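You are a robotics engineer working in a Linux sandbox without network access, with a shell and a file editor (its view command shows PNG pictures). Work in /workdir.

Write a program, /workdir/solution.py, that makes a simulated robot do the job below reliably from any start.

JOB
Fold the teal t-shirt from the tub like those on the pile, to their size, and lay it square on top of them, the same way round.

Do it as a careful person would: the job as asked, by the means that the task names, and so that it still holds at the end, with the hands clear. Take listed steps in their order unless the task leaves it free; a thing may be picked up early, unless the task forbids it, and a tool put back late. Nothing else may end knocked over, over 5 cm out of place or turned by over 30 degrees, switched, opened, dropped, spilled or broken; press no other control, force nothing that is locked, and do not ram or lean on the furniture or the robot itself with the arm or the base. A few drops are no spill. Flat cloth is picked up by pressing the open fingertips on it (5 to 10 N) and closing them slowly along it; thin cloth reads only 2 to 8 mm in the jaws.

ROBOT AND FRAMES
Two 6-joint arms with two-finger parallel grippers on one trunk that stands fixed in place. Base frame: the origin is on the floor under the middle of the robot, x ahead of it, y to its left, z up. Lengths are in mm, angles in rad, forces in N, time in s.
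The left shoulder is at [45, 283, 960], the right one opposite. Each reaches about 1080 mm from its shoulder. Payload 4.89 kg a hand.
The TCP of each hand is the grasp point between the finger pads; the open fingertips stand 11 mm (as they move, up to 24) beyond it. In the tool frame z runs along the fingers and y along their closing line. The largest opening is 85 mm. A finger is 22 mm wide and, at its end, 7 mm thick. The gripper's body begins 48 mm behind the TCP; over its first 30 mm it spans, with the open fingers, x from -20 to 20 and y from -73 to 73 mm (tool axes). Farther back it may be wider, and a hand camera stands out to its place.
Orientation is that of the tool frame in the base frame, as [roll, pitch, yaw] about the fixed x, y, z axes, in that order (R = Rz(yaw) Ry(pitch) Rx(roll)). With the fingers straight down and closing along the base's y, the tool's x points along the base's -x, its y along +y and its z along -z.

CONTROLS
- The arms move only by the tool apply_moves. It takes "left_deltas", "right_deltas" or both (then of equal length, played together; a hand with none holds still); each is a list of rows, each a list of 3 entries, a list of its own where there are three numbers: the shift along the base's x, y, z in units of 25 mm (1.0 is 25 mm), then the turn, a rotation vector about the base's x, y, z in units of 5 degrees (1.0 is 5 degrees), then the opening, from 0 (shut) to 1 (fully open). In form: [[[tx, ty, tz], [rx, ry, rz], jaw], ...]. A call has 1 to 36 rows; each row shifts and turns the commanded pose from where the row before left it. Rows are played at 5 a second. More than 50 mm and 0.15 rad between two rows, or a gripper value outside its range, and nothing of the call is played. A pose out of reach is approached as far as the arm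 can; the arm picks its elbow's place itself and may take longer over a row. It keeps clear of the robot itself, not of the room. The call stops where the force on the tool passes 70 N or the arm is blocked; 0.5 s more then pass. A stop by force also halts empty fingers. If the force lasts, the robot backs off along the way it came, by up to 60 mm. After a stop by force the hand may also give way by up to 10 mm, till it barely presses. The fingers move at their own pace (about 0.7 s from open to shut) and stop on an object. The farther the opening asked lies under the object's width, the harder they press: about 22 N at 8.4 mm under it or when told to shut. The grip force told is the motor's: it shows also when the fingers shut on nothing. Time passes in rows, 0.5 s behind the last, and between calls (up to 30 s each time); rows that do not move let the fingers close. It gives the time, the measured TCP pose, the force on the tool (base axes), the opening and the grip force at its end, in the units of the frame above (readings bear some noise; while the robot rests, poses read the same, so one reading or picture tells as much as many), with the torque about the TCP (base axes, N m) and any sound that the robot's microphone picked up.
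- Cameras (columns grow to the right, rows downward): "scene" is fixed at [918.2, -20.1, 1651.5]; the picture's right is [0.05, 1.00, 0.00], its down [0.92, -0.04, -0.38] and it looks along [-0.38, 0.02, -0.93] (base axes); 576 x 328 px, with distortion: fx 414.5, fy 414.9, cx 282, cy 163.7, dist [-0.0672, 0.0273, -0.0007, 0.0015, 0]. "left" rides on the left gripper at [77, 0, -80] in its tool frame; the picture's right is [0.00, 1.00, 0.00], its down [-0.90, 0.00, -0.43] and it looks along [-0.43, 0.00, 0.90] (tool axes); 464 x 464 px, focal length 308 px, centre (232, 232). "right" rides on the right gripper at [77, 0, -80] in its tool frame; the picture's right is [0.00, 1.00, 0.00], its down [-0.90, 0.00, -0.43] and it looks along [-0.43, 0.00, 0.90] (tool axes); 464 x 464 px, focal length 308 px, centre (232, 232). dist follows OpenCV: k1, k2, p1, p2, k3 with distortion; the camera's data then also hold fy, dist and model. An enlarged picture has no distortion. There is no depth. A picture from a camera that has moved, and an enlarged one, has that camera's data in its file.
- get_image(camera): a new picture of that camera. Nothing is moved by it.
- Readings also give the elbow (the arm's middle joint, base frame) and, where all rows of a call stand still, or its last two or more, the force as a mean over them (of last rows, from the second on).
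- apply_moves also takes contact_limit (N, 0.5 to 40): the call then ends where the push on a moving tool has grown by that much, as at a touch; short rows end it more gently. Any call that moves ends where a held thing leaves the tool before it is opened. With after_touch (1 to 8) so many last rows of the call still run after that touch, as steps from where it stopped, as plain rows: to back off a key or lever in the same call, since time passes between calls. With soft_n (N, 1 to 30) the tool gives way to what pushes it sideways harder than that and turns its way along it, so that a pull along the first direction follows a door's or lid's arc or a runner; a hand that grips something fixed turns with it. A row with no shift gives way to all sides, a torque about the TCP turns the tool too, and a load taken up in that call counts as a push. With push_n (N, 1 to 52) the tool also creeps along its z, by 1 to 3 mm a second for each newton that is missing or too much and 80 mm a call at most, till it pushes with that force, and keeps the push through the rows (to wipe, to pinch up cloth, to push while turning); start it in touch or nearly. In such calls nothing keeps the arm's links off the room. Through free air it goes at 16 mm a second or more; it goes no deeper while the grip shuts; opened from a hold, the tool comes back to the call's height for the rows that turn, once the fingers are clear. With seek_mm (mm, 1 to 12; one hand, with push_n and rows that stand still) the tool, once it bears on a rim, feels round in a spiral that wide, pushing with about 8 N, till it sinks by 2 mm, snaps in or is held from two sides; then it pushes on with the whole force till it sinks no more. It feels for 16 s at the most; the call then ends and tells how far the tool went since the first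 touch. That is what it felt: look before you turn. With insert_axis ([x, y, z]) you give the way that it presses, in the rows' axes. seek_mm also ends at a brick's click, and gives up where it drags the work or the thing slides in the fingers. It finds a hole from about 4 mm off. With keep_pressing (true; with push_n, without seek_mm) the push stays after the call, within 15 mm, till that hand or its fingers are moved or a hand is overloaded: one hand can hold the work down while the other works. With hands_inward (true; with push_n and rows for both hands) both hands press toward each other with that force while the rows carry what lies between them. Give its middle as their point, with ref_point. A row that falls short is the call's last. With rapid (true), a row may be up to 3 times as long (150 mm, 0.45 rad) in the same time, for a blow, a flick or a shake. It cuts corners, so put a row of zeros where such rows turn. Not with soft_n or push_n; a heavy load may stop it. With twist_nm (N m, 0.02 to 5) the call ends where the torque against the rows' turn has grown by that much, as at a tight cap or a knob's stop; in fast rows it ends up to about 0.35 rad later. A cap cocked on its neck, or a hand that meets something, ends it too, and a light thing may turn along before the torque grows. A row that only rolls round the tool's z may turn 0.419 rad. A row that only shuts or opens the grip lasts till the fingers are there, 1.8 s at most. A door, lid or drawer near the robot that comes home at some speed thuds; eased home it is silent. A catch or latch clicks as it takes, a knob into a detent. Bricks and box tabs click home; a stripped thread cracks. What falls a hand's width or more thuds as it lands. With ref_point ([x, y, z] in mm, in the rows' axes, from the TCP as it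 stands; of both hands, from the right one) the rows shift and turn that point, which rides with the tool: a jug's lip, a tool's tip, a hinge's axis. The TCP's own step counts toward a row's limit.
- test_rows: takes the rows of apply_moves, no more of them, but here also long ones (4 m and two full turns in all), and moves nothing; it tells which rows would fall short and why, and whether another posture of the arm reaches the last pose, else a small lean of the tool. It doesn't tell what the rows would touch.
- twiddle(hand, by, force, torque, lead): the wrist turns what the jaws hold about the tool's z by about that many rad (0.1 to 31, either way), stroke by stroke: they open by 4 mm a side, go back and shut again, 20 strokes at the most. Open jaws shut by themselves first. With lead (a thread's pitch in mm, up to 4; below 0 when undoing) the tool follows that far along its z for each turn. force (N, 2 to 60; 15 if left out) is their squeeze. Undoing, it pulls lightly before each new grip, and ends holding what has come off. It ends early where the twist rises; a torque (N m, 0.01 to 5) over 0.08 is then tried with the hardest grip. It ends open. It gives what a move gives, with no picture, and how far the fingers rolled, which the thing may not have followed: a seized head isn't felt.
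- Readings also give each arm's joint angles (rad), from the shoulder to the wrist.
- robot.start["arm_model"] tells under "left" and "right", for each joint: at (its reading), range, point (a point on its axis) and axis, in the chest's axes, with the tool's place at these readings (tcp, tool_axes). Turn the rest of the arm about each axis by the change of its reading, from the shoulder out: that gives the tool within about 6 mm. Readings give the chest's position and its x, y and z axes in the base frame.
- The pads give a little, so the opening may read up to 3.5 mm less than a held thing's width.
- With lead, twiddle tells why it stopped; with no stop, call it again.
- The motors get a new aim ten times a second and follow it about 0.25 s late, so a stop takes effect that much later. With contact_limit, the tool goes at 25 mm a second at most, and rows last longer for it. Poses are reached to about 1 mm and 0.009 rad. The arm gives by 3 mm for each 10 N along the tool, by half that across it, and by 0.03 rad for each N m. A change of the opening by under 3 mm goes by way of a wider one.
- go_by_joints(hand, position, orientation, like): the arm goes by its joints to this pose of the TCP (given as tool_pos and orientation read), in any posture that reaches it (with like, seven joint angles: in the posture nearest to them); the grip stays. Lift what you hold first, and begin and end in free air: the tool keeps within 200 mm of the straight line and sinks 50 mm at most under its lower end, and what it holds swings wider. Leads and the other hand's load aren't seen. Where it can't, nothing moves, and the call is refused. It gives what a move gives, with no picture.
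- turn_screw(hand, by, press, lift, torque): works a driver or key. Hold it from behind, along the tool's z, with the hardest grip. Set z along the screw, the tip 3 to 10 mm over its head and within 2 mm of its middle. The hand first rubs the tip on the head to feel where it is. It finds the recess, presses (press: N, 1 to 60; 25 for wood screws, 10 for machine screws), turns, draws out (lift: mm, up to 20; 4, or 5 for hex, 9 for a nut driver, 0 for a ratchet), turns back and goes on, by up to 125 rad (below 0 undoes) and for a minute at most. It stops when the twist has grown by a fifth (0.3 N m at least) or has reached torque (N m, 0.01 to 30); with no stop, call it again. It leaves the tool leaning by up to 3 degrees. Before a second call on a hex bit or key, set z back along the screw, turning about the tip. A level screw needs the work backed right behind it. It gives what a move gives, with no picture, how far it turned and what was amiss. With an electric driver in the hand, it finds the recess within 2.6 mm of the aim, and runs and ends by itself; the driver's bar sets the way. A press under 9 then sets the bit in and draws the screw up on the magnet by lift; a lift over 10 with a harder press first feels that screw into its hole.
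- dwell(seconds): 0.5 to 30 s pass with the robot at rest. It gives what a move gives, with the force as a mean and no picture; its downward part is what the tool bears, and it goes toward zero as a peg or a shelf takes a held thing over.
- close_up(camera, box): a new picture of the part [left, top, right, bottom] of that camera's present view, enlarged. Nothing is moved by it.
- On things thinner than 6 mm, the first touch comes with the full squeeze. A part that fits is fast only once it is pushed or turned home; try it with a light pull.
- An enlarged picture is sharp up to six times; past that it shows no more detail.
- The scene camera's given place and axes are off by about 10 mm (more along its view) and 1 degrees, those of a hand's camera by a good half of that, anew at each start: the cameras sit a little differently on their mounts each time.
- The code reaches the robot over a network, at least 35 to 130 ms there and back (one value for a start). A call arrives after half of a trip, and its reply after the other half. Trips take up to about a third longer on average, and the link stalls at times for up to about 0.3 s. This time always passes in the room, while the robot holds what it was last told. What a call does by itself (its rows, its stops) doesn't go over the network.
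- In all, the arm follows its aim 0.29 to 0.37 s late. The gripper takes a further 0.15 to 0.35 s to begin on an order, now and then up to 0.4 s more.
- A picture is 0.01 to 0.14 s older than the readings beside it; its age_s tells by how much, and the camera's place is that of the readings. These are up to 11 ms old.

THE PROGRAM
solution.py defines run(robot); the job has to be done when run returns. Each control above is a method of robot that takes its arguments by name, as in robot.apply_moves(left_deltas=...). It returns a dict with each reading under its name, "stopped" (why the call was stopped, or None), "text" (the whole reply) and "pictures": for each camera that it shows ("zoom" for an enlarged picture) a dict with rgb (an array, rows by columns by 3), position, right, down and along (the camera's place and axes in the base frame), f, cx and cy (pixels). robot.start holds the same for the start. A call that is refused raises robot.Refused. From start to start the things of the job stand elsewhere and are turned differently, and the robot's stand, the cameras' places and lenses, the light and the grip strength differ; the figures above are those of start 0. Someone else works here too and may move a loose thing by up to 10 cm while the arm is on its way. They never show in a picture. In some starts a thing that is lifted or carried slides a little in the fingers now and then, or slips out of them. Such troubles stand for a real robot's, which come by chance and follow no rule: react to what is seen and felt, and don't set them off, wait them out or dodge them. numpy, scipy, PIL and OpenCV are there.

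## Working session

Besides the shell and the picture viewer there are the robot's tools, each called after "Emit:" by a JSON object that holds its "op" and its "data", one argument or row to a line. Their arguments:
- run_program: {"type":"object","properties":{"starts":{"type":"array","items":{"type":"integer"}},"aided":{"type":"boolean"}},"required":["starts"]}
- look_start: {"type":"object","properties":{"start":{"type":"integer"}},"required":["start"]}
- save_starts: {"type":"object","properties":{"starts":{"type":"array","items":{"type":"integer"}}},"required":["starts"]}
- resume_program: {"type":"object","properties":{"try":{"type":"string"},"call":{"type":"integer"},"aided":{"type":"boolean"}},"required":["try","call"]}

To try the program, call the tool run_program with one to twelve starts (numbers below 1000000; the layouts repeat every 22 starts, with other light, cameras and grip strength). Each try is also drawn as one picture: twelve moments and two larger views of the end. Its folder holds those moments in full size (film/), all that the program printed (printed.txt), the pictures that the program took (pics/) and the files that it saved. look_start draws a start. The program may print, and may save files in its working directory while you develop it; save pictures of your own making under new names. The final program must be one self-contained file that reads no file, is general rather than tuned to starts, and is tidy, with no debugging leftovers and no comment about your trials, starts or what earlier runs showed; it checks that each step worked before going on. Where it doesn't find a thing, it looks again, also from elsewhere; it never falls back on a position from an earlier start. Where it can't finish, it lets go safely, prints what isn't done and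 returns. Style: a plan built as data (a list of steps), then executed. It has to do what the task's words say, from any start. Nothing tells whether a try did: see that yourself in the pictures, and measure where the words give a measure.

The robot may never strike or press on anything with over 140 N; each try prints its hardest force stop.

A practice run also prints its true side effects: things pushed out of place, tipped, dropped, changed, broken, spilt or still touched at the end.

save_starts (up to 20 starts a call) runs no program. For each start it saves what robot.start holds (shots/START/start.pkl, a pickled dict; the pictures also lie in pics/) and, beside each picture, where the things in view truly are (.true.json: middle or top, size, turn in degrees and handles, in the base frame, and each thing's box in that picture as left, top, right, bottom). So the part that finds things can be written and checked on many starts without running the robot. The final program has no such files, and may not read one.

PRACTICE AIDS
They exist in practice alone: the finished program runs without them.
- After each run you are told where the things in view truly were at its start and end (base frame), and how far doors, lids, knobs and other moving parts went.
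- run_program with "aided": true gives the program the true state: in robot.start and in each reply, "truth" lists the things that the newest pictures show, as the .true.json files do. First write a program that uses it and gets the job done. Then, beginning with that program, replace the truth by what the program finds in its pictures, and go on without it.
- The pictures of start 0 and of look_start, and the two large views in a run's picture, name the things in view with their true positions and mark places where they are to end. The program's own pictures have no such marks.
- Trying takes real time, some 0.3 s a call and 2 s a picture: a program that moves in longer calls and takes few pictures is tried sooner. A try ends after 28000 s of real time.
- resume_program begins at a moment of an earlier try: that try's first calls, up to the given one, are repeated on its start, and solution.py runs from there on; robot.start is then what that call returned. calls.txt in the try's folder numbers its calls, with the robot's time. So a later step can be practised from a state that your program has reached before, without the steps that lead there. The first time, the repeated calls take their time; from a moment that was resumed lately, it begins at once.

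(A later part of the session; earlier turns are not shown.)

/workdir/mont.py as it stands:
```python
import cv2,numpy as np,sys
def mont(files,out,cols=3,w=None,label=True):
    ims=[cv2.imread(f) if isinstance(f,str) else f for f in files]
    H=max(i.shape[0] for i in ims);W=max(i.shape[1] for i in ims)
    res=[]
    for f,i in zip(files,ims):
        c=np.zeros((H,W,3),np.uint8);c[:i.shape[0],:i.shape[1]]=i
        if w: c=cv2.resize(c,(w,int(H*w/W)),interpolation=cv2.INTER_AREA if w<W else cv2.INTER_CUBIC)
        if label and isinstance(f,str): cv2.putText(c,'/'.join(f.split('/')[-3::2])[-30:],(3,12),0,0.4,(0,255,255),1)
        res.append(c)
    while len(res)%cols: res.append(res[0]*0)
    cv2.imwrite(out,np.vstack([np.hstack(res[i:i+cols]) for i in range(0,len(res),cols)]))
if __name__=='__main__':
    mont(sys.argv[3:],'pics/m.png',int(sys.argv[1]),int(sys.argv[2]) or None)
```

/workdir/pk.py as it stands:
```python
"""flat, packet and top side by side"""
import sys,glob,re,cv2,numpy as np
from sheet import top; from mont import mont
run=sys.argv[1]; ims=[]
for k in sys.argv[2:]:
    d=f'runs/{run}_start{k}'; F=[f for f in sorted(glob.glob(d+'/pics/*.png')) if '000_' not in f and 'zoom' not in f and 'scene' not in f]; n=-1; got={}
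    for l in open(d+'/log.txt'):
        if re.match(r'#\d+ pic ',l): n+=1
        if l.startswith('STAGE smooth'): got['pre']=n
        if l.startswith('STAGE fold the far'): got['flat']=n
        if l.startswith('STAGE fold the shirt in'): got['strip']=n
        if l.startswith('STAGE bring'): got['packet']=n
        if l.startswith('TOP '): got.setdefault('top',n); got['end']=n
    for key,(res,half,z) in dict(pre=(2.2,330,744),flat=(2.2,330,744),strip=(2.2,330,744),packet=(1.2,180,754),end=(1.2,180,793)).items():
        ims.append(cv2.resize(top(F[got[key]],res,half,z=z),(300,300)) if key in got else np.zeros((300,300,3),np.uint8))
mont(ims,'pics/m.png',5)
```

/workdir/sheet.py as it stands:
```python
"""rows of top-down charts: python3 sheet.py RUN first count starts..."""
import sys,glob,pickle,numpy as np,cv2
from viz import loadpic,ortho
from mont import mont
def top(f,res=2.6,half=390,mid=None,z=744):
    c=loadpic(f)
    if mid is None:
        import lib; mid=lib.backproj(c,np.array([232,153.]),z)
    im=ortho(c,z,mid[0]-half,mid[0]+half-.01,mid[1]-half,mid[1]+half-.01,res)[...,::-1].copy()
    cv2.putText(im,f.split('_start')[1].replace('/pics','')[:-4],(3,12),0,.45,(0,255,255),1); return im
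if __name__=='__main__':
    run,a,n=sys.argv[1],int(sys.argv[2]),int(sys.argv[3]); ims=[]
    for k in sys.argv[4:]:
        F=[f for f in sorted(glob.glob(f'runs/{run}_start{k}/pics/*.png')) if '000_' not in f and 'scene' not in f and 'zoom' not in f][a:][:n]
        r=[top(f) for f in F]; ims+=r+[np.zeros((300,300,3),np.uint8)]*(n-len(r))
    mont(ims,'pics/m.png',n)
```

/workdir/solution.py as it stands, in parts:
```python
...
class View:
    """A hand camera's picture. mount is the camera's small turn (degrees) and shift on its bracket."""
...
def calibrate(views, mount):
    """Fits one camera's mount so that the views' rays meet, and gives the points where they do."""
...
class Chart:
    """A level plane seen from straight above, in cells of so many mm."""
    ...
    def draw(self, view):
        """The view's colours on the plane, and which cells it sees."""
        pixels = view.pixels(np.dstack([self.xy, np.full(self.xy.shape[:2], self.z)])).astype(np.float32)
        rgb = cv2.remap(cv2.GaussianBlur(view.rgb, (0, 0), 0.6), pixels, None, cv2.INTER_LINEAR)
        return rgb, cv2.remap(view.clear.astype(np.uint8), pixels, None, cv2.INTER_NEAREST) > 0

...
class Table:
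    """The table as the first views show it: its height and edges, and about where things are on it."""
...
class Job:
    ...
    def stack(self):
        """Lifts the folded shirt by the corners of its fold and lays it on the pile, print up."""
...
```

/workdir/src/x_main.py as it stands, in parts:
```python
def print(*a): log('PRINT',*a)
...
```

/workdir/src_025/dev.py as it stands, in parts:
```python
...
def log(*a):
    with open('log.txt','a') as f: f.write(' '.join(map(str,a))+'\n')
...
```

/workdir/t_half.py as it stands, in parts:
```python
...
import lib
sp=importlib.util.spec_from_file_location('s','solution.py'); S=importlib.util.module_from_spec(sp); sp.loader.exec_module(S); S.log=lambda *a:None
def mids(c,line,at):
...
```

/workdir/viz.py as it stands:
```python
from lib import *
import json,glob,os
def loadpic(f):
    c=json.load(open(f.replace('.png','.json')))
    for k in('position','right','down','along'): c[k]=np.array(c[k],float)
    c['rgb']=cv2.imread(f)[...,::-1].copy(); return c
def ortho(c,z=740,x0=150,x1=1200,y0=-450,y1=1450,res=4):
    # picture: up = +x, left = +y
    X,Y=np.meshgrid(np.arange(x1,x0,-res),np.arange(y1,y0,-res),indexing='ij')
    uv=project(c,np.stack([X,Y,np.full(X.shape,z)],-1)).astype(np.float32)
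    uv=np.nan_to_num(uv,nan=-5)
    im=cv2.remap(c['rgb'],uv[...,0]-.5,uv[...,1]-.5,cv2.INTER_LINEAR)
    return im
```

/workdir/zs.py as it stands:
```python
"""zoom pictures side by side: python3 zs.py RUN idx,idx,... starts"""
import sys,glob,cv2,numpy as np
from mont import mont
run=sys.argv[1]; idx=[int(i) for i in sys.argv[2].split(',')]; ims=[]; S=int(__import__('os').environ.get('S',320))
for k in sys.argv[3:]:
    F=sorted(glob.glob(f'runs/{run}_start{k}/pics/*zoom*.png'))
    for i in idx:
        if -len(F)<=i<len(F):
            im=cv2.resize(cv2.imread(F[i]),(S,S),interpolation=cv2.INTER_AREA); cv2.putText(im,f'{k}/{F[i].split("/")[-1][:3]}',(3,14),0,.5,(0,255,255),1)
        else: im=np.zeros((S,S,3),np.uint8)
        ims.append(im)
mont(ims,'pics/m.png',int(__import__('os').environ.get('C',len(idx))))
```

```bash
cd /workdir; S=380 C=4 python3 zs.py 026 0,1 3 13 17 18 7 9 12 15; for k in 5 9; do grep -n -B3 -A3 -i "force\|stopped" runs/026_start$k/log.txt | grep -v "contact_limit" | cut -c1-330 | tail -12; echo; done
```

```text
--
120-STAGE fold the far side in t 227.7
121-FLAT 15:-166/166 60:-171/164 120:-174/170 180:-178/173 240:-179/174 300:-230/232 360:-272/262 410:-199/198
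122-#97 t=231.4 real=2066 n=9 l=[823,496,826] F=[-8,2,26] w=44.4 r=[759,150,819] F=[0,0,0] w=42.8  ([[765,138,742],[442,109,746],[323,466,742],[845,502,758],[574,588,742]],761,0.96)
123:#98 t=232.7 real=2075 n=4 l=[824,500,820] F=[0,1,0] w=51.2 r=[759,154,802] F=[0,0,0] w=42.8 stopped in row 3 (left hand): the force on the tool passed i stops so far: 1, the hardest at 83 N stopped in row 3 (left hand): the force on the tool passed its limit at 83 N (the readings are from after the stop); the commanded pose 
124:PRINT Could not fold the far side in: stopped in row 3 (left hand): the force on the tool passed its limit at 83 N (the readings are from after the stop); the commanded pose is now the measured one
125-#99 dwell 63.2 42.8
126-#100 t=235.9 real=2083 n=2 l=[824,500,818] F=[0,-1,0] w=43.3 r=[758,153,801] F=[0,0,0] w=42.8  stops so far: 1, the hardest at 83 N ([[765,138,742],[442,109,746],[323,466,742],[847,504,756],[574,588,742]],759,0.96)
127-#101 t=238.1 real=2085 n=7 l=[823,500,1008] F=[1,0,0] w=43.3 r=[756,150,1013] F=[0,0,0] w=42.8  stops so far: 1, the hardest at 83 N ([[765,138,742],[442,109,746],[323,466,742],[847,504,756],[574,588,742]],759,0.96)
128-STAGE make room for the shirt t 238.1
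129-STAGE shake the shirt out t 238.1
130:STOPPED AT NEW START

75-#61 t=133.5 real=1143 n=20 l=[356,472,1249] F=[0,-1,-1] w=4.7 r=[333,213,1219] F=[0,1,0] w=3.6  ([[331,209,1191],[346,159,924],[348,480,741],[353,456,1216],[318,449,977]],1250,0.13)
77-#63 t=141.0 real=1289 n=18 l=[864,465,777] F=[-1,-2,1] w=4.4 r=[809,132,776] F=[0,3,0] w=3.6  ([[806,121,750],[541,133,742],[406,482,743],[858,463,747],[650,578,743]],775,0.83)
78-#64 t=143.5 real=1317 n=6 l=[864,466,894] F=[-1,0,0] w=33.8 r=[810,132,893] F=[1,-1,0] w=34.3  ([[835,125,742],[541,133,742],[406,482,743],[846,457,752],[650,578,743]],770,0.85)
79-#65 t=145.8 real=1321 n=8 l=[577,334,1273] F=[0,0,0] w=85.2 r=[429,-205,1101] F=[0,0,0] w=34.3  ([[835,125,742],[541,133,742],[406,482,743],[846,457,752],[650,578,743]],770,0.85)
--
108-FLAT 15:-28/157 60:-44/161 120:-68/167 180:-76/172 240:-84/170 300:-93/212 360:-101/252 410:-106/188
109-#85 t=188.6 real=1636 n=8 l=[418,484,818] F=[-1,0,0] w=43.2 r=[534,140,815] F=[0,0,0] w=42.4  ([[708,137,765],[546,129,742],[408,493,745],[638,472,780],[672,592,742]],782,0.66)
110-#86 t=189.9 real=1642 n=3 l=[416,483,773] F=[1,0,1] w=43.2 r=[530,139,768] F=[0,0,0] w=42.4  ([[708,137,765],[546,129,742],[408,493,744],[638,472,780],[672,592,742]],782,0.66)
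111:#87 t=195.5 real=1708 n=7 push_n l=[418,483,766] F=[0,0,5] w=3.5 r=[532,140,767] F=[0,-1,2] w=4.4 stopped in row 6 (left hand): the force on the tool passed i stops so far: 1, the hardest at 70 N stopped in row 6 (left hand): the force on the tool passed its limit at 70 N (the readings are from after the stop); the commanded
112-#88 t=196.6 real=1722 n=2 l=[418,483,766] F=[-1,0,6] w=3.5 r=[532,140,768] F=[0,2,1] w=4.4  stops so far: 1, the hardest at 70 N ([[716,136,766],[548,137,745],[406,486,746],[635,468,780],[666,589,742]],783,0.65)
113-#89 t=199.7 real=1765 n=12 l=[650,505,779] F=[0,-1,0] w=3.5 r=[670,149,775] F=[0,0,3] w=4.4  stops so far: 1, the hardest at 70 N ([[728,138,762],[657,148,747],[630,508,770],[658,468,755],[665,588,742]],779,0.43)
114-#90 t=202.3 real=1800 n=7 l=[690,509,895] F=[0,0,0] w=33.3 r=[706,150,892] F=[0,0,0] w=34.4  stops so far: 1, the hardest at 70 N ([[752,145,755],[665,145,757],[637,514,778],[660,464,757],[665,588,742]],781,0.45)
```

View /workdir/pics/m.png

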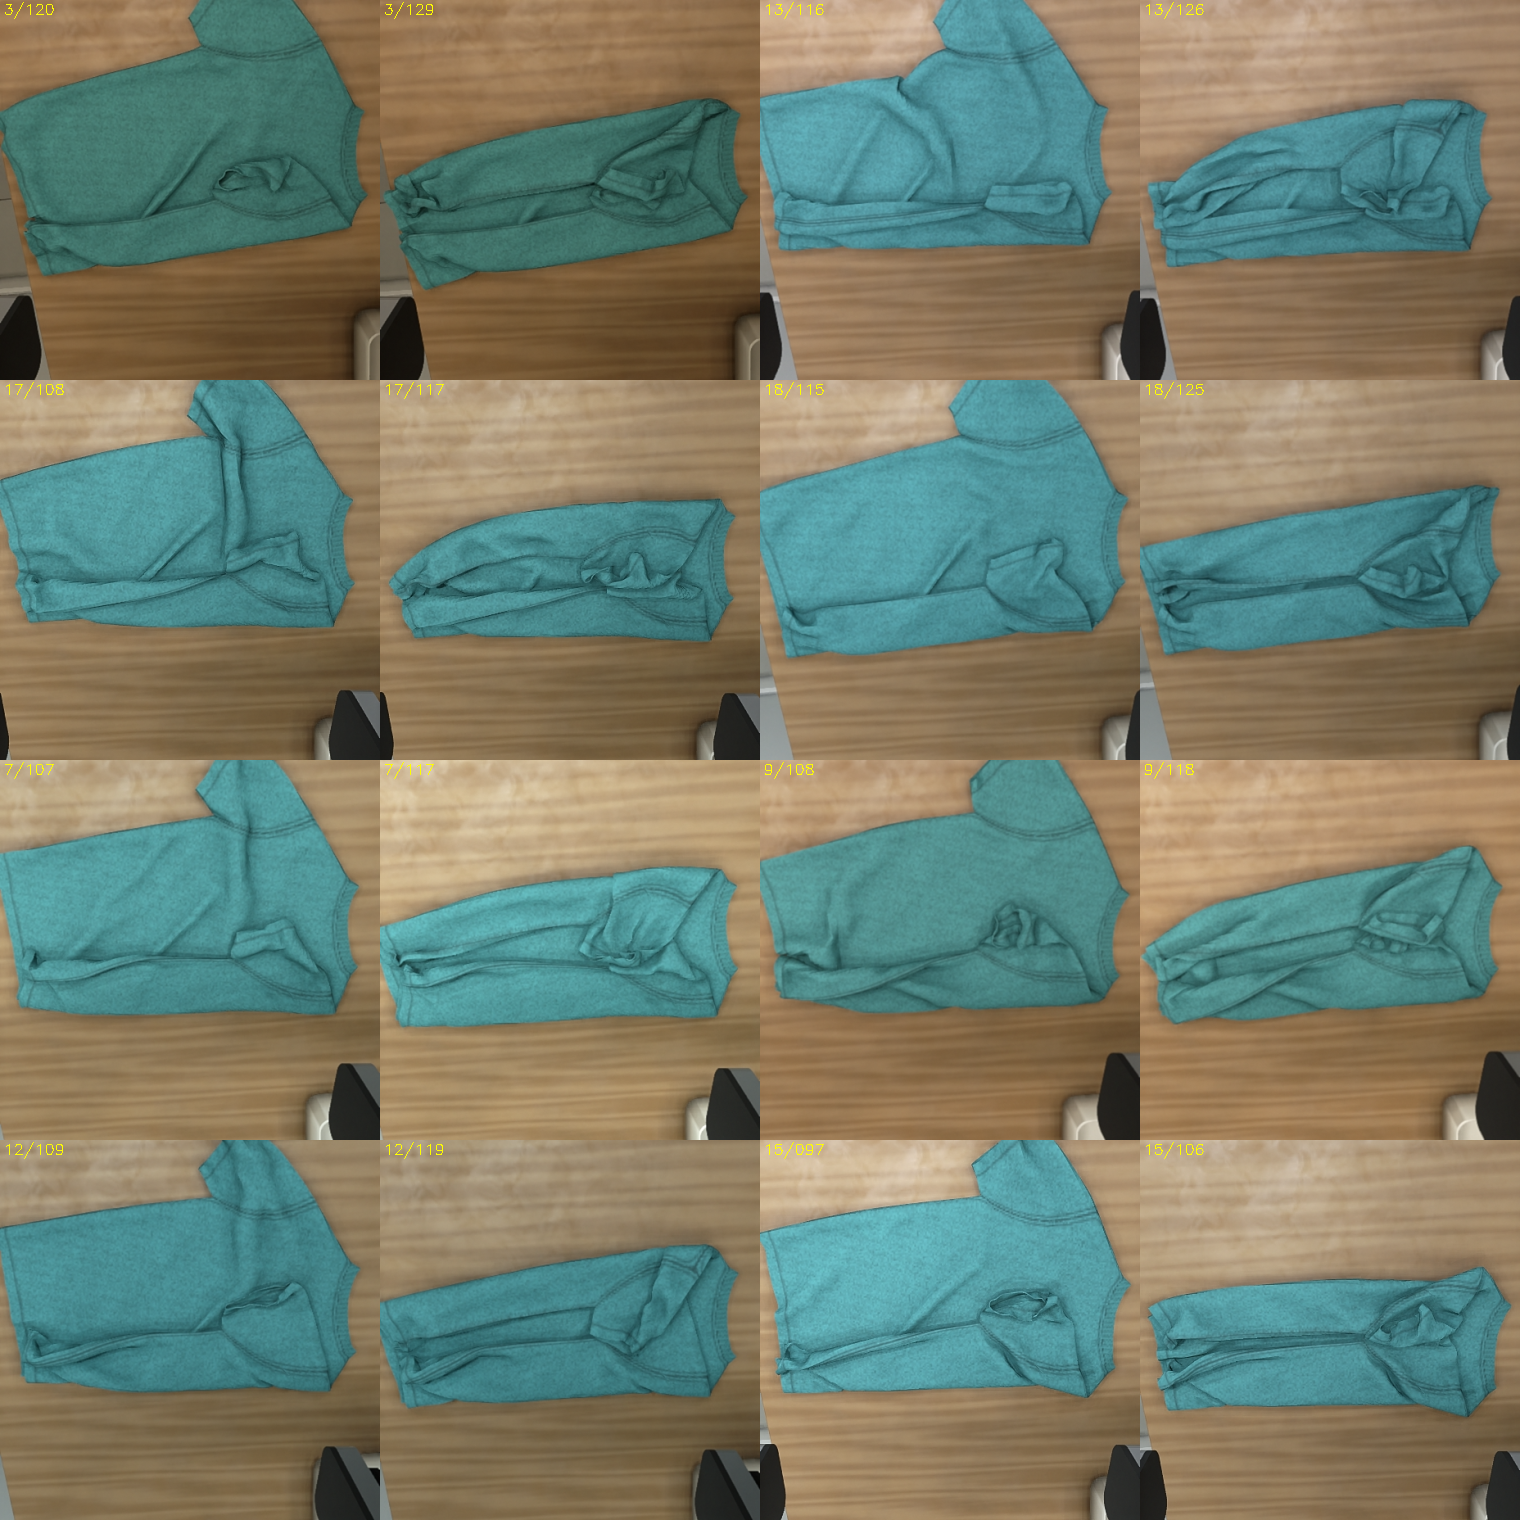

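```bash
cd /workdir; grep "^TUB\|^TABLE" runs/026_start5/log.txt; ls runs/026_start5/film; ls runs/026_start5/pics/*.png | tail -3; python3 - <<'E'
import glob,cv2,numpy as np
from sheet import top
F=[f for f in sorted(glob.glob('runs/026_start5/pics/*_left.png'))]
a=cv2.resize(cv2.imread(F[-1]),(700,700)); b=cv2.imread(sorted(glob.glob('runs/026_start5/film/*.png'))[-2]); b=cv2.resize(b,(int(b.shape[1]*700/b.shape[0]),700))
cv2.imwrite('pics/m.png',np.hstack([a,b]))
E
tail -12 runs/026_start5/calls.txt | cut -c1-400; grep -h "^TUB" runs/026_start*/log.txt | awk 'NR>0' | cut -c1-80 | head -40
```

```text
TUB [487,321] way 16.9 239x190 [487.0, 320.0, 775.0] 17.0
TUB [908,643] way 90.1 239x190 [915.0, 642.0, 775.0] 90.0
00_0s.png
01_16s.png
02_28s.png
03_45s.png
04_68s.png
05_81s.png
06_109s.png
07_121s.png
08_149s.png
09_177s.png
10_208s.png
11_238s.png
runs/026_start5/pics/101_left.png
runs/026_start5/pics/112_left.png
runs/026_start5/pics/123_left.png
90 219.2 s apply_moves
91 220.9 s apply_moves
92 222.2 s apply_moves
93 223.7 s apply_moves
94 225.2 s apply_moves
95 227.7 s apply_moves
96 227.9 s get_image
97 231.4 s apply_moves
98 232.7 s apply_moves
99 233.8 s dwell
100 235.9 s apply_moves
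101 238.1 s apply_moves
TUB [478,197] way 16.8 238x188 [479.0, 198.0, 775.0] 17.0
TUB [910,540] way 89.9 238x188 [919.0, 539.0, 775.0] 90.0
TUB [910,539] way 90.0 238x188 [919.0, 539.0, 775.0] 90.0
TUB [475,195] way 17.2 238x188 [476.0, 195.0, 775.0] 17.0
TUB [486,401] way -0.3 240x190 [486.0, 401.0, 775.0] 0.0
TUB [908,744] way -90.0 240x190 [917.0, 744.0, 775.0] -90.0
TUB [907,744] way -90.1 240x190 [917.0, 744.0, 775.0] -90.0
TUB [487,403] way -1.0 240x190 [487.0, 403.0, 775.0] -1.0
TUB [573,138] way 29.8 241x190 [574.0, 138.0, 775.0] 30.0
TUB [992,499] way 90.1 241x190 [1007.0, 497.0, 775.0] 90.0
TUB [994,498] way 90.1 241x190 [1007.0, 497.0, 775.0] 90.0
TUB [571,135] way 30.1 241x190 [572.0, 135.0, 775.0] 30.0
TUB [419,151] way 11.2 240x190 [420.0, 151.0, 775.0] 11.0
TUB [910,538] way 90.0 240x190 [916.0, 538.0, 775.0] 90.0
TUB [909,538] way 90.2 240x190 [916.0, 538.0, 775.0] 90.0
TUB [418,149] way 11.4 240x190 [419.0, 149.0, 775.0] 11.0
TUB [407,139] way 2.5 239x189 [408.0, 139.0, 775.0] 2.0
TUB [910,497] way 89.7 239x189 [917.0, 497.0, 775.0] 90.0
TUB [909,497] way 89.8 239x189 [917.0, 497.0, 775.0] 90.0
TUB [405,136] way 3.2 239x189 [406.0, 137.0, 775.0] 3.0
TUB [519,145] way 17.3 239x189 [520.0, 146.0, 775.0] 17.0
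TUB [954,544] way 90.0 239x189 [966.0, 545.0, 775.0] 90.0
TUB [464,128] way 15.5 239x189 [464.0, 128.0, 775.0] 15.0
TUB [912,449] way 90.1 239x189 [919.0, 448.0, 775.0] 90.0
TUB [913,449] way 89.8 239x189 [919.0, 448.0, 775.0] 90.0
TUB [463,129] way 16.4 239x189 [464.0, 128.0, 775.0] 16.0
TUB [426,89] way 19.2 239x189 [427.0, 89.0, 775.0] 19.0
TUB [912,493] way 89.7 239x189 [918.0, 492.0, 775.0] 90.0
TUB [911,493] way 89.6 239x189 [918.0, 492.0, 775.0] 90.0
TUB [424,86] way 19.2 239x189 [425.0, 85.0, 775.0] 19.0
TUB [416,15] way 7.6 237x189 [415.0, 16.0, 775.0] 7.0
TUB [865,394] way 90.9 237x189 [866.0, 394.0, 775.0] 90.0
TUB [868,393] way 90.7 237x189 [870.0, 394.0, 775.0] 91.0
TUB [423,13] way 8.0 237x189 [415.0, 12.0, 775.0] 8.0
TUB [487,321] way 16.9 239x190 [487.0, 320.0, 775.0] 17.0
TUB [908,643] way 90.1 239x190 [915.0, 642.0, 775.0] 90.0
TUB [527,326] way -26.7 240x190 [527.0, 326.0, 775.0] -27.0
TUB [988,745] way -90.2 240x190 None None
TUB [990,745] way -90.0 240x190 [1005.0, 744.0, 775.0] -89.0
TUB [529,327] way -26.8 240x190 [529.0, 327.0, 775.0] -27.0
```

View /workdir/pics/m.png

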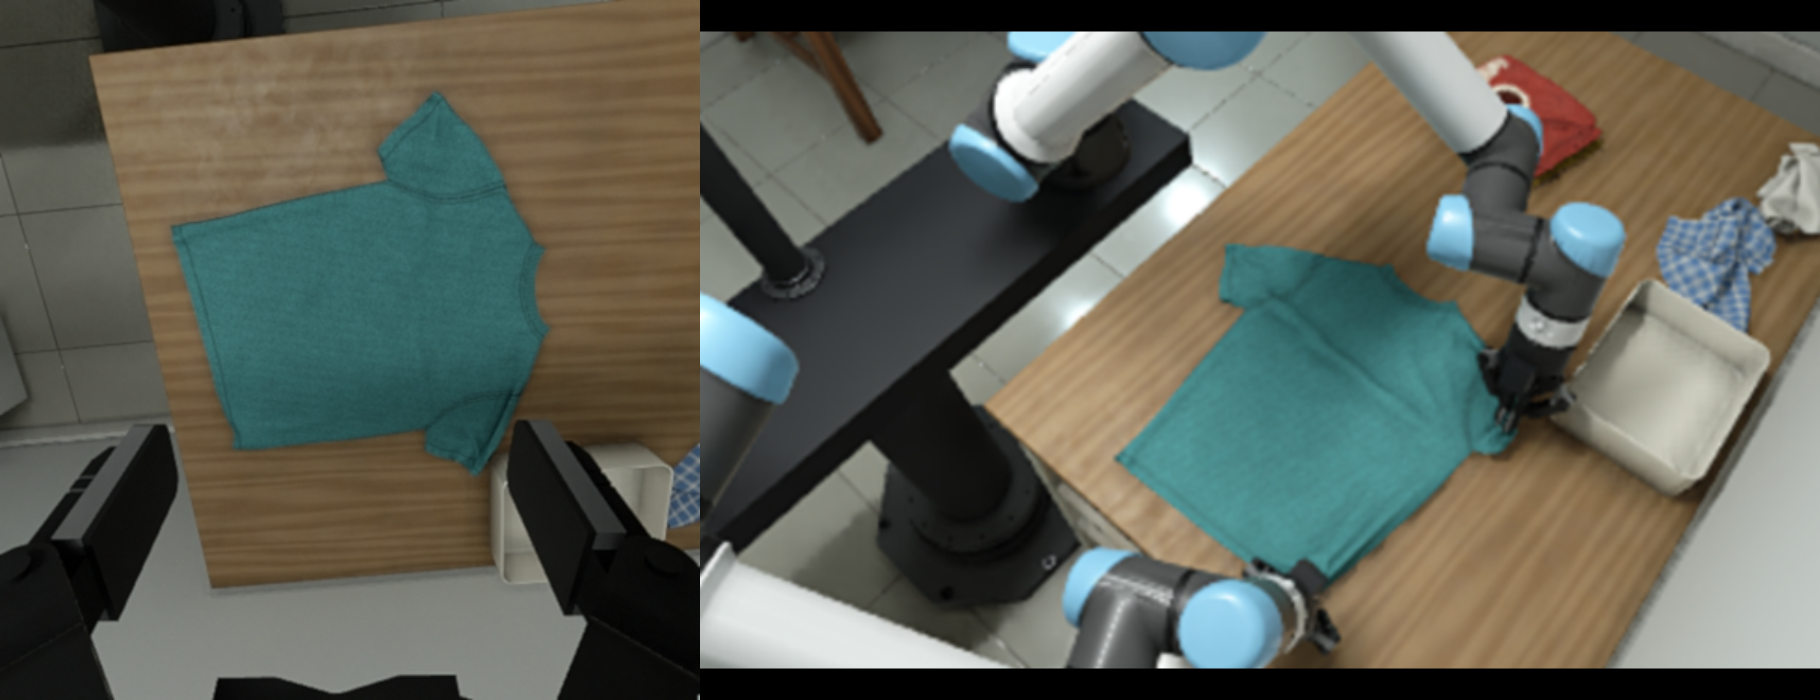

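```bash
cd /workdir; python3 - <<'E'
import re,glob,numpy as np
for d in sorted(glob.glob('runs/026_start*'))+sorted(glob.glob('runs/025_start*')):
    L=open(d+'/log.txt').read().split('\n'); tr=None; tubs=[]; 
    for i,l in enumerate(L):
        g=re.search(r'\((\[\[.*\]\]),',l)
        if g: tr=np.array(eval(g.group(1)))[:,:2]
        if l.startswith('TABLE'): low=np.array(re.search(r'\[(.*?)\]',l).group(1).split(),float)
        if l.startswith('TUB'): tubs.append(np.array(re.search(r'\[(.*?)\]',l).group(1).split(','),float))
        if l.startswith('STAGE fold the far'):
            t=tubs[-1]; dist=np.linalg.norm((abs(tr-t)-(95,120)).clip(0),axis=1)
            print(d[5:].ljust(12),'low',low.round(),'tub corner',(t-(95,120)-low).round(),'far cuff',tr[3]-low.round(),'dist',dist[2:4].min().round(),'hem y',(tr[:2,1]-low[1]).round(),'near cuff x',(tr[2,0]-low[0]).round(),'neck',tr[4]-low.round(), 'laid',sum(m.startswith('SPREAD') for m in L[:i])); break
E
```

```text
Traceback (most recent call last):
  File "<stdin>", line 11, in <module>
NameError: name 'low' is not defined. Did you mean: 'pow'?
```

```bash
cd /workdir; python3 pk.py 026 3 7 12 14 18 16
```

```text
(no output)
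```

View /workdir/pics/m.png

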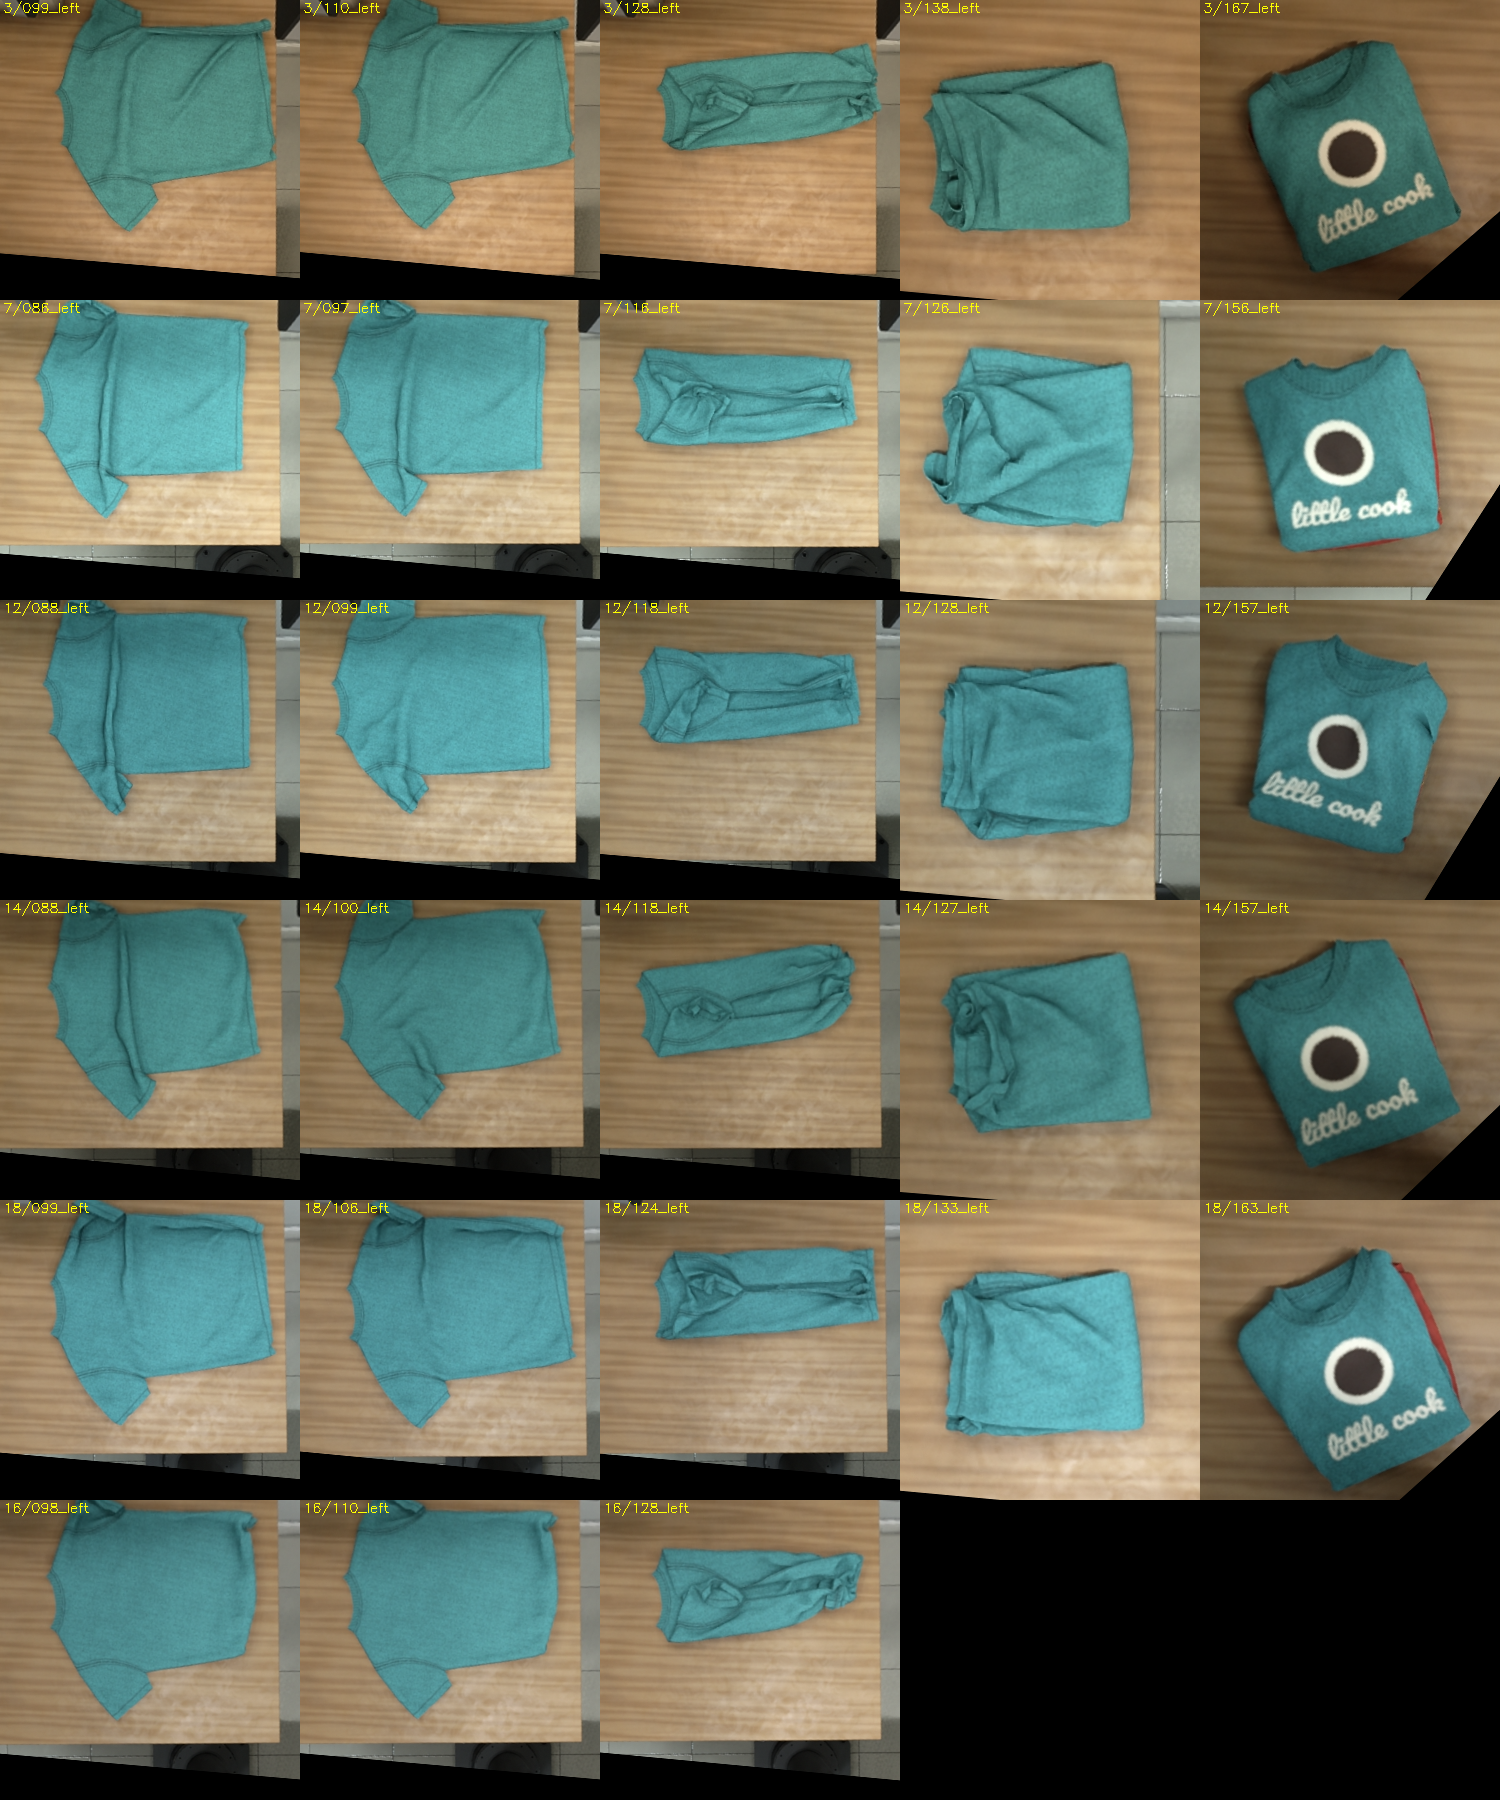

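```bash
cd /workdir; python3 - <<'E'
import re,glob,pickle,numpy as np
TB=pickle.load(open('tb.pkl','rb'))
for d in sorted(glob.glob('runs/026_start*'))+sorted(glob.glob('runs/025_start*')):
    k=int(d.split('start')[1]); low=np.array(TB[k]['low'],float)
    L=open(d+'/log.txt').read().split('\n'); tr=None; tubs=[]; 
    for i,l in enumerate(L):
        g=re.search(r'\((\[\[.*\]\]),',l)
        if g: tr=np.array(eval(g.group(1)))[:,:2]
        if l.startswith('TUB'): tubs.append(np.array(re.search(r'\[(.*?)\]',l).group(1).split(','),float))
        if l.startswith('STAGE fold the far'):
            t=tubs[-1]; dist=np.linalg.norm((abs(tr-t)-(95,120)).clip(0),axis=1)
            print(d[5:].ljust(12),'low',low.round(),'tub corner',(t-(95,120)-low).round(),'far cuff',tr[3]-low.round(),'dist',dist[2:4].min().round(),'hem y',(tr[:2,1]-low[1]).round(),'near cuff x',(tr[2,0]-low[0]).round(), 'laid',sum(m.startswith('SPREAD') for m in L[:i])); break
print({k:(np.round(TB[k]['low']).astype(int).tolist(),int(TB[k]['high'][0])) for k in TB})
E
```

```text
Traceback (most recent call last):
  File "<stdin>", line 4, in <module>
KeyError: 11
```

```bash
cd /workdir; for k in 7 17 11 12 14; do echo == $k; awk '/^STAGE smooth/{f=1} /^STAGE fold the far/{f=0} f' runs/026_start$k/log.txt | grep "push_n\|BODY" | cut -c1-200 | sed 's/real=[0-9]* //'; done
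```

```text
== 7
#69 t=158.0 n=5 push_n l=[772,655,753] F=[1,0,2] w=85.1  ([[830,222,742],[517,239,742],[414,540,741],[869,580,775],[652,681,742]],783,0.89)
#73 t=164.2 n=5 push_n l=[572,655,754] F=[0,0,1] w=85.1  ([[831,222,742],[517,239,742],[414,541,741],[869,581,776],[654,684,742]],784,0.9)
BODY fill 1.01 [670,237] way 90.0 460x340 A 163 blunt [9, 17] stray [1, 1] slv [96, 66] print 0 sh [434, 440]
== 17
#69 t=158.4 n=5 push_n l=[662,349,754] F=[0,-1,0] w=85.3  ([[755,-67,742],[435,-93,742],[312,220,747],[779,284,777],[552,363,742]],783,0.9)
#73 t=164.8 n=6 push_n l=[460,328,754] F=[0,0,-1] w=85.3  ([[755,-67,742],[435,-93,742],[312,220,747],[779,284,777],[553,365,742]],782,0.9)
BODY fill 1.00 [603,-74] way 96.0 457x348 A 163 blunt [6, 19] stray [1, 2] slv [91, 69] print 0 sh [430, 434]
== 11
#78 t=199.3 n=5 push_n l=[670,435,754] F=[-1,0,0] w=85.2  ([[731,11,742],[429,3,744],[316,305,741],[818,397,753],[548,451,742]],769,0.89)
#82 t=206.0 n=5 push_n l=[470,423,755] F=[0,0,0] w=85.1  ([[731,11,742],[429,3,744],[316,305,741],[818,397,752],[549,452,742]],768,0.89)
BODY fill 1.00 [593,10] way 93.0 465x338 A 164 blunt [8, 17] stray [2, 2] slv [104, 82] print 11 sh [434, 434]
== 12
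#69 t=164.5 n=5 push_n l=[703,638,753] F=[-1,-1,5] w=85.2  ([[777,222,742],[452,213,745],[358,512,741],[849,601,764],[578,668,742]],774,0.92)
#73 t=171.4 n=6 push_n l=[504,627,753] F=[0,-1,4] w=85.0  ([[779,223,742],[452,213,744],[360,525,741],[851,601,762],[582,680,742]],768,0.94)
BODY fill 1.01 [623,218] way 93.0 477x347 A 171 blunt [8, 6] stray [1, 3] slv [83, 91] print 0 sh [448, 450]
== 14
#69 t=164.3 n=6 push_n l=[645,454,753] F=[0,-1,5] w=85.1  ([[746,32,742],[459,7,742],[312,294,741],[813,398,757],[540,463,743]],772,0.91)
#73 t=172.9 n=7 push_n l=[449,422,753] F=[1,-2,2] w=85.3  ([[755,35,742],[459,7,742],[310,320,741],[812,398,757],[543,481,742]],770,0.93)
BODY fill 1.00 [609,26] way 99.0 472x340 A 169 blunt [13, 20] stray [3, 1] slv [84, 103] print 0 sh [444, 447]
```

```bash
cd /workdir; for r in 026_start7 025_start7 026_start12; do echo == $r; awk '/^STAGE smooth/{f=1} /^STAGE fold the far/{f=0} f' runs/$r/log.txt | cut -c1-90 | sed 's/real=[0-9]* //' | head -10; done; python3 - <<'E'
import re,glob,pickle,numpy as np
for d in sorted(glob.glob('runs/026_start*'))+sorted(glob.glob('runs/025_start*')):
    L=open(d+'/log.txt').read().split('\n'); tr=None; tubs=[]; 
    ys=[int(g.group(1)) for l in L[:60] for g in [re.search(r'r=\[4(?:29|30|31),(-?\d+),1(?:09|10|11)\d\]',l)] if g]; low=ys[-1]+260
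    for i,l in enumerate(L):
        g=re.search(r'\((\[\[.*\]\]),',l)
        if g: tr=np.array(eval(g.group(1)))[:,:2]
        if l.startswith('TUB'): tubs.append(np.array(re.search(r'\[(.*?)\]',l).group(1).split(','),float))
        if l.startswith('STAGE fold the far'):
            t=tubs[-1]; dist=np.linalg.norm((abs(tr-t)-(95,120)).clip(0),axis=1)
            print(d[5:].ljust(12),'low',low,'tub corner',(t-(95,120)-(0,low)).round(),'far cuff',tr[3]-(0,low),'dist',dist[2:4].min().round(),'hem y',(tr[:2,1]-low).round(),'near cuff x',tr[2,0], 'laid',sum(m.startswith('SPREAD') for m in L[:i])); break
E
```

```text
== 026_start7
STAGE smooth
#67 t=155.0 n=9 l=[770,627,794] F=[1,1,0] w=85.1  ([[830,222,742],[517,239,742],
#68 t=156.3 n=3 l=[772,626,760] F=[0,0,-1] w=85.1  ([[830,222,742],[517,239,742]
#69 t=158.0 n=5 push_n l=[772,655,753] F=[1,0,2] w=85.1  ([[830,222,742],[517,23
#70 t=159.5 n=4 l=[772,656,822] F=[0,0,0] w=85.1  ([[830,222,742],[517,239,742],
#71 t=161.2 n=5 l=[569,620,796] F=[1,1,0] w=85.1  ([[830,222,742],[517,239,742],
#72 t=162.5 n=3 l=[571,624,760] F=[1,0,1] w=85.1  ([[830,222,742],[517,239,742],
#73 t=164.2 n=5 push_n l=[572,655,754] F=[0,0,1] w=85.1  ([[831,222,742],[517,23
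#74 t=165.7 n=4 l=[572,655,824] F=[0,0,-1] w=85.1  ([[831,222,742],[517,239,742]
#75 t=168.2 n=8 l=[575,431,1273] F=[0,0,-1] w=85.1 r=[430,-104,1105] F=[0,0,0] w
== 025_start7
STAGE smooth the shirt out t 158.8
#67 t=161.5 n=9 l=[772,631,794] F=[1,0,0] w=84.9  ([[829,253,742],[524,239,742],
#68 t=162.8 n=3 l=[773,629,760] F=[0,0,0] w=84.9  ([[829,253,742],[524,239,742],
#69 t=164.7 n=6 push_n l=[772,668,753] F=[0,-2,4] w=84.9  ([[830,253,742],[524,2
#70 t=166.2 n=4 l=[771,669,820] F=[0,0,-1] w=84.9  ([[829,253,742],[524,239,742]
#71 t=167.9 n=5 l=[572,618,797] F=[0,1,0] w=84.9  ([[829,253,742],[524,239,742],
#72 t=169.2 n=3 l=[573,622,760] F=[1,-1,0] w=84.9  ([[829,253,742],[524,239,742]
#73 t=171.1 n=6 push_n l=[572,659,753] F=[-1,-1,4] w=84.9  ([[832,255,742],[524,
#74 t=172.6 n=4 l=[572,659,822] F=[0,-1,1] w=84.9  ([[832,255,742],[524,239,742]
#75 t=174.8 n=8 l=[575,431,1274] F=[0,0,1] w=84.9 r=[430,-105,1104] F=[-1,0,-1] 
== 026_start12
STAGE smooth
#67 t=161.3 n=9 l=[707,610,796] F=[0,0,0] w=84.9  ([[773,220,742],[452,213,745],
#68 t=162.7 n=3 l=[704,608,759] F=[0,-1,0] w=84.9  ([[773,220,742],[452,213,745]
#69 t=164.5 n=5 push_n l=[703,638,753] F=[-1,-1,5] w=85.2  ([[777,222,742],[452,
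#70 t=166.1 n=4 l=[702,638,822] F=[1,0,0] w=84.7  ([[777,222,742],[452,213,745],
#71 t=168.0 n=5 l=[504,594,796] F=[1,0,0] w=84.7  ([[777,222,742],[452,213,745],
#72 t=169.4 n=3 l=[506,591,760] F=[-1,0,1] w=84.7  ([[777,222,742],[452,213,745]
#73 t=171.4 n=6 push_n l=[504,627,753] F=[0,-1,4] w=85.0  ([[779,223,742],[452,2
#74 t=173.0 n=4 l=[504,627,821] F=[0,0,-1] w=84.7  ([[779,223,742],[452,213,744]
#75 t=175.5 n=8 l=[516,428,1275] F=[1,0,0] w=84.7 r=[430,-109,1103] F=[0,-1,0] w
026_start11  low -50 tub corner [815. 470.] far cuff [818 447] dist 23.0 hem y [61 53] near cuff x 316 laid 3
026_start12  low 150 tub corner [813. 474.] far cuff [851 451] dist 23.0 hem y [73 63] near cuff x 360 laid 2
026_start13  low -100 tub corner [897. 479.] far cuff [873 447] dist 40.0 hem y [41 31] near cuff x 404 laid 3
026_start14  low -51 tub corner [815. 469.] far cuff [812 449] dist 20.0 hem y [86 58] near cuff x 310 laid 2
026_start15  low -100 tub corner [815. 477.] far cuff [836 425] dist 52.0 hem y [48 47] near cuff x 317 laid 2
026_start16  low -45 tub corner [859. 469.] far cuff [845 421] dist 50.0 hem y [48 89] near cuff x 353 laid 3
026_start17  low -145 tub corner [817. 474.] far cuff [779 429] dist 59.0 hem y [78 52] near cuff x 312 laid 2
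026_start18  low -96 tub corner [817. 469.] far cuff [772 451] dist 48.0 hem y [56 27] near cuff x 313 laid 3
026_start3   low -200 tub corner [770. 474.] far cuff [814 403] dist 71.0 hem y [24  7] near cuff x 302 laid 3
026_start5   low 54 tub corner [813. 469.] far cuff [845 448] dist 21.0 hem y [84 55] near cuff x 323 laid 4
026_start7   low 155 tub corner [893. 470.] far cuff [870 426] dist 50.0 hem y [67 84] near cuff x 414 laid 2
026_start9   low 55 tub corner [895. 470.] far cuff [897 441] dist 29.0 hem y [87 79] near cuff x 398 laid 2
025_start0   low -96 tub corner [815. 472.] far cuff [837 441] dist 31.0 hem y [95 47] near cuff x 308 laid 2
025_start1   low -145 tub corner [817. 470.] far cuff [777 441] dist 49.0 hem y [56 64] near cuff x 309 laid 2
025_start10  low -45 tub corner [819. 470.] far cuff [768 432] dist 64.0 hem y [43 55] near cuff x 311 laid 2
025_start2   low -151 tub corner [815. 479.] far cuff [782 390] dist 95.0 hem y [66 77] near cuff x 325 laid 2
025_start3   low -195 tub corner [769. 470.] far cuff [795 454] dist 16.0 hem y [80 90] near cuff x 332 laid 4
025_start4   low -45 tub corner [815. 472.] far cuff [778 415] dist 68.0 hem y [89 63] near cuff x 326 laid 2
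025_start5   low 54 tub corner [813. 471.] far cuff [822 441] dist 30.0 hem y [85 61] near cuff x 325 laid 2
025_start6   low -101 tub corner [815. 480.] far cuff [763 436] dist 68.0 hem y [85 65] near cuff x 316 laid 2
025_start7   low 155 tub corner [893. 469.] far cuff [905 460] dist 9.0 hem y [100  84] near cuff x 416 laid 2
025_start8   low 150 tub corner [811. 476.] far cuff [812 406] dist 70.0 hem y [77 59] near cuff x 357 laid 3
025_start9   low 55 tub corner [895. 470.] far cuff [903 465] dist 5.0 hem y [94 69] near cuff x 395 laid 2
```

```bash
cd /workdir; cat > t_lay.py <<'E'
import sys,glob,importlib.util,numpy as np,cv2
from viz import loadpic
from mont import mont
sp=importlib.util.spec_from_file_location('s','solution.py'); S=importlib.util.module_from_spec(sp); sp.loader.exec_module(S)
ims=[]
for d in sys.argv[1:]:
    F=[f for f in sorted(glob.glob(f'runs/{d}/pics/*.png')) if '000_' not in f and 'zoom' not in f and 'scene' not in f]
    m=np.zeros(6); views=[S.View(loadpic(f),m) for f in F[:5]]
    T=S.Table(views,S.calibrate(views,m)); ch=S.Chart(T.low-20,T.high+20,T.z,2)
    D=[ch.draw(v) for v in views]; a=np.stack([np.where(s[...,None],r,np.nan) for r,s in D]); im=np.nan_to_num(np.nanmedian(a,axis=0)).astype(np.uint8)
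    tk=T.chart.xy[T.taken]
    for p in tk: i,j=((p-ch.low)/2).astype(int); im[i,j]=(255,0,255)
    for x in range(100,800,100): im[(x+20)//2,::3]=255
    for y in range(100,1240,100): im[::3,(y+20)//2]=255
    im=np.ascontiguousarray(im[::-1,::-1,::-1]); im=cv2.resize(im,(640,415)); cv2.putText(im,f'{d} low {T.low.round()}',(3,14),0,.5,(0,255,255),1); ims.append(im)
cv2.imwrite('pics/m.png',np.vstack([np.hstack(ims[i:i+2]) for i in range(0,len(ims),2)]))
E
python3 t_lay.py 026_start5 026_start9 026_start3 026_start12 026_start13 026_start11 2>/dev/null
```

```text
(no output)
```

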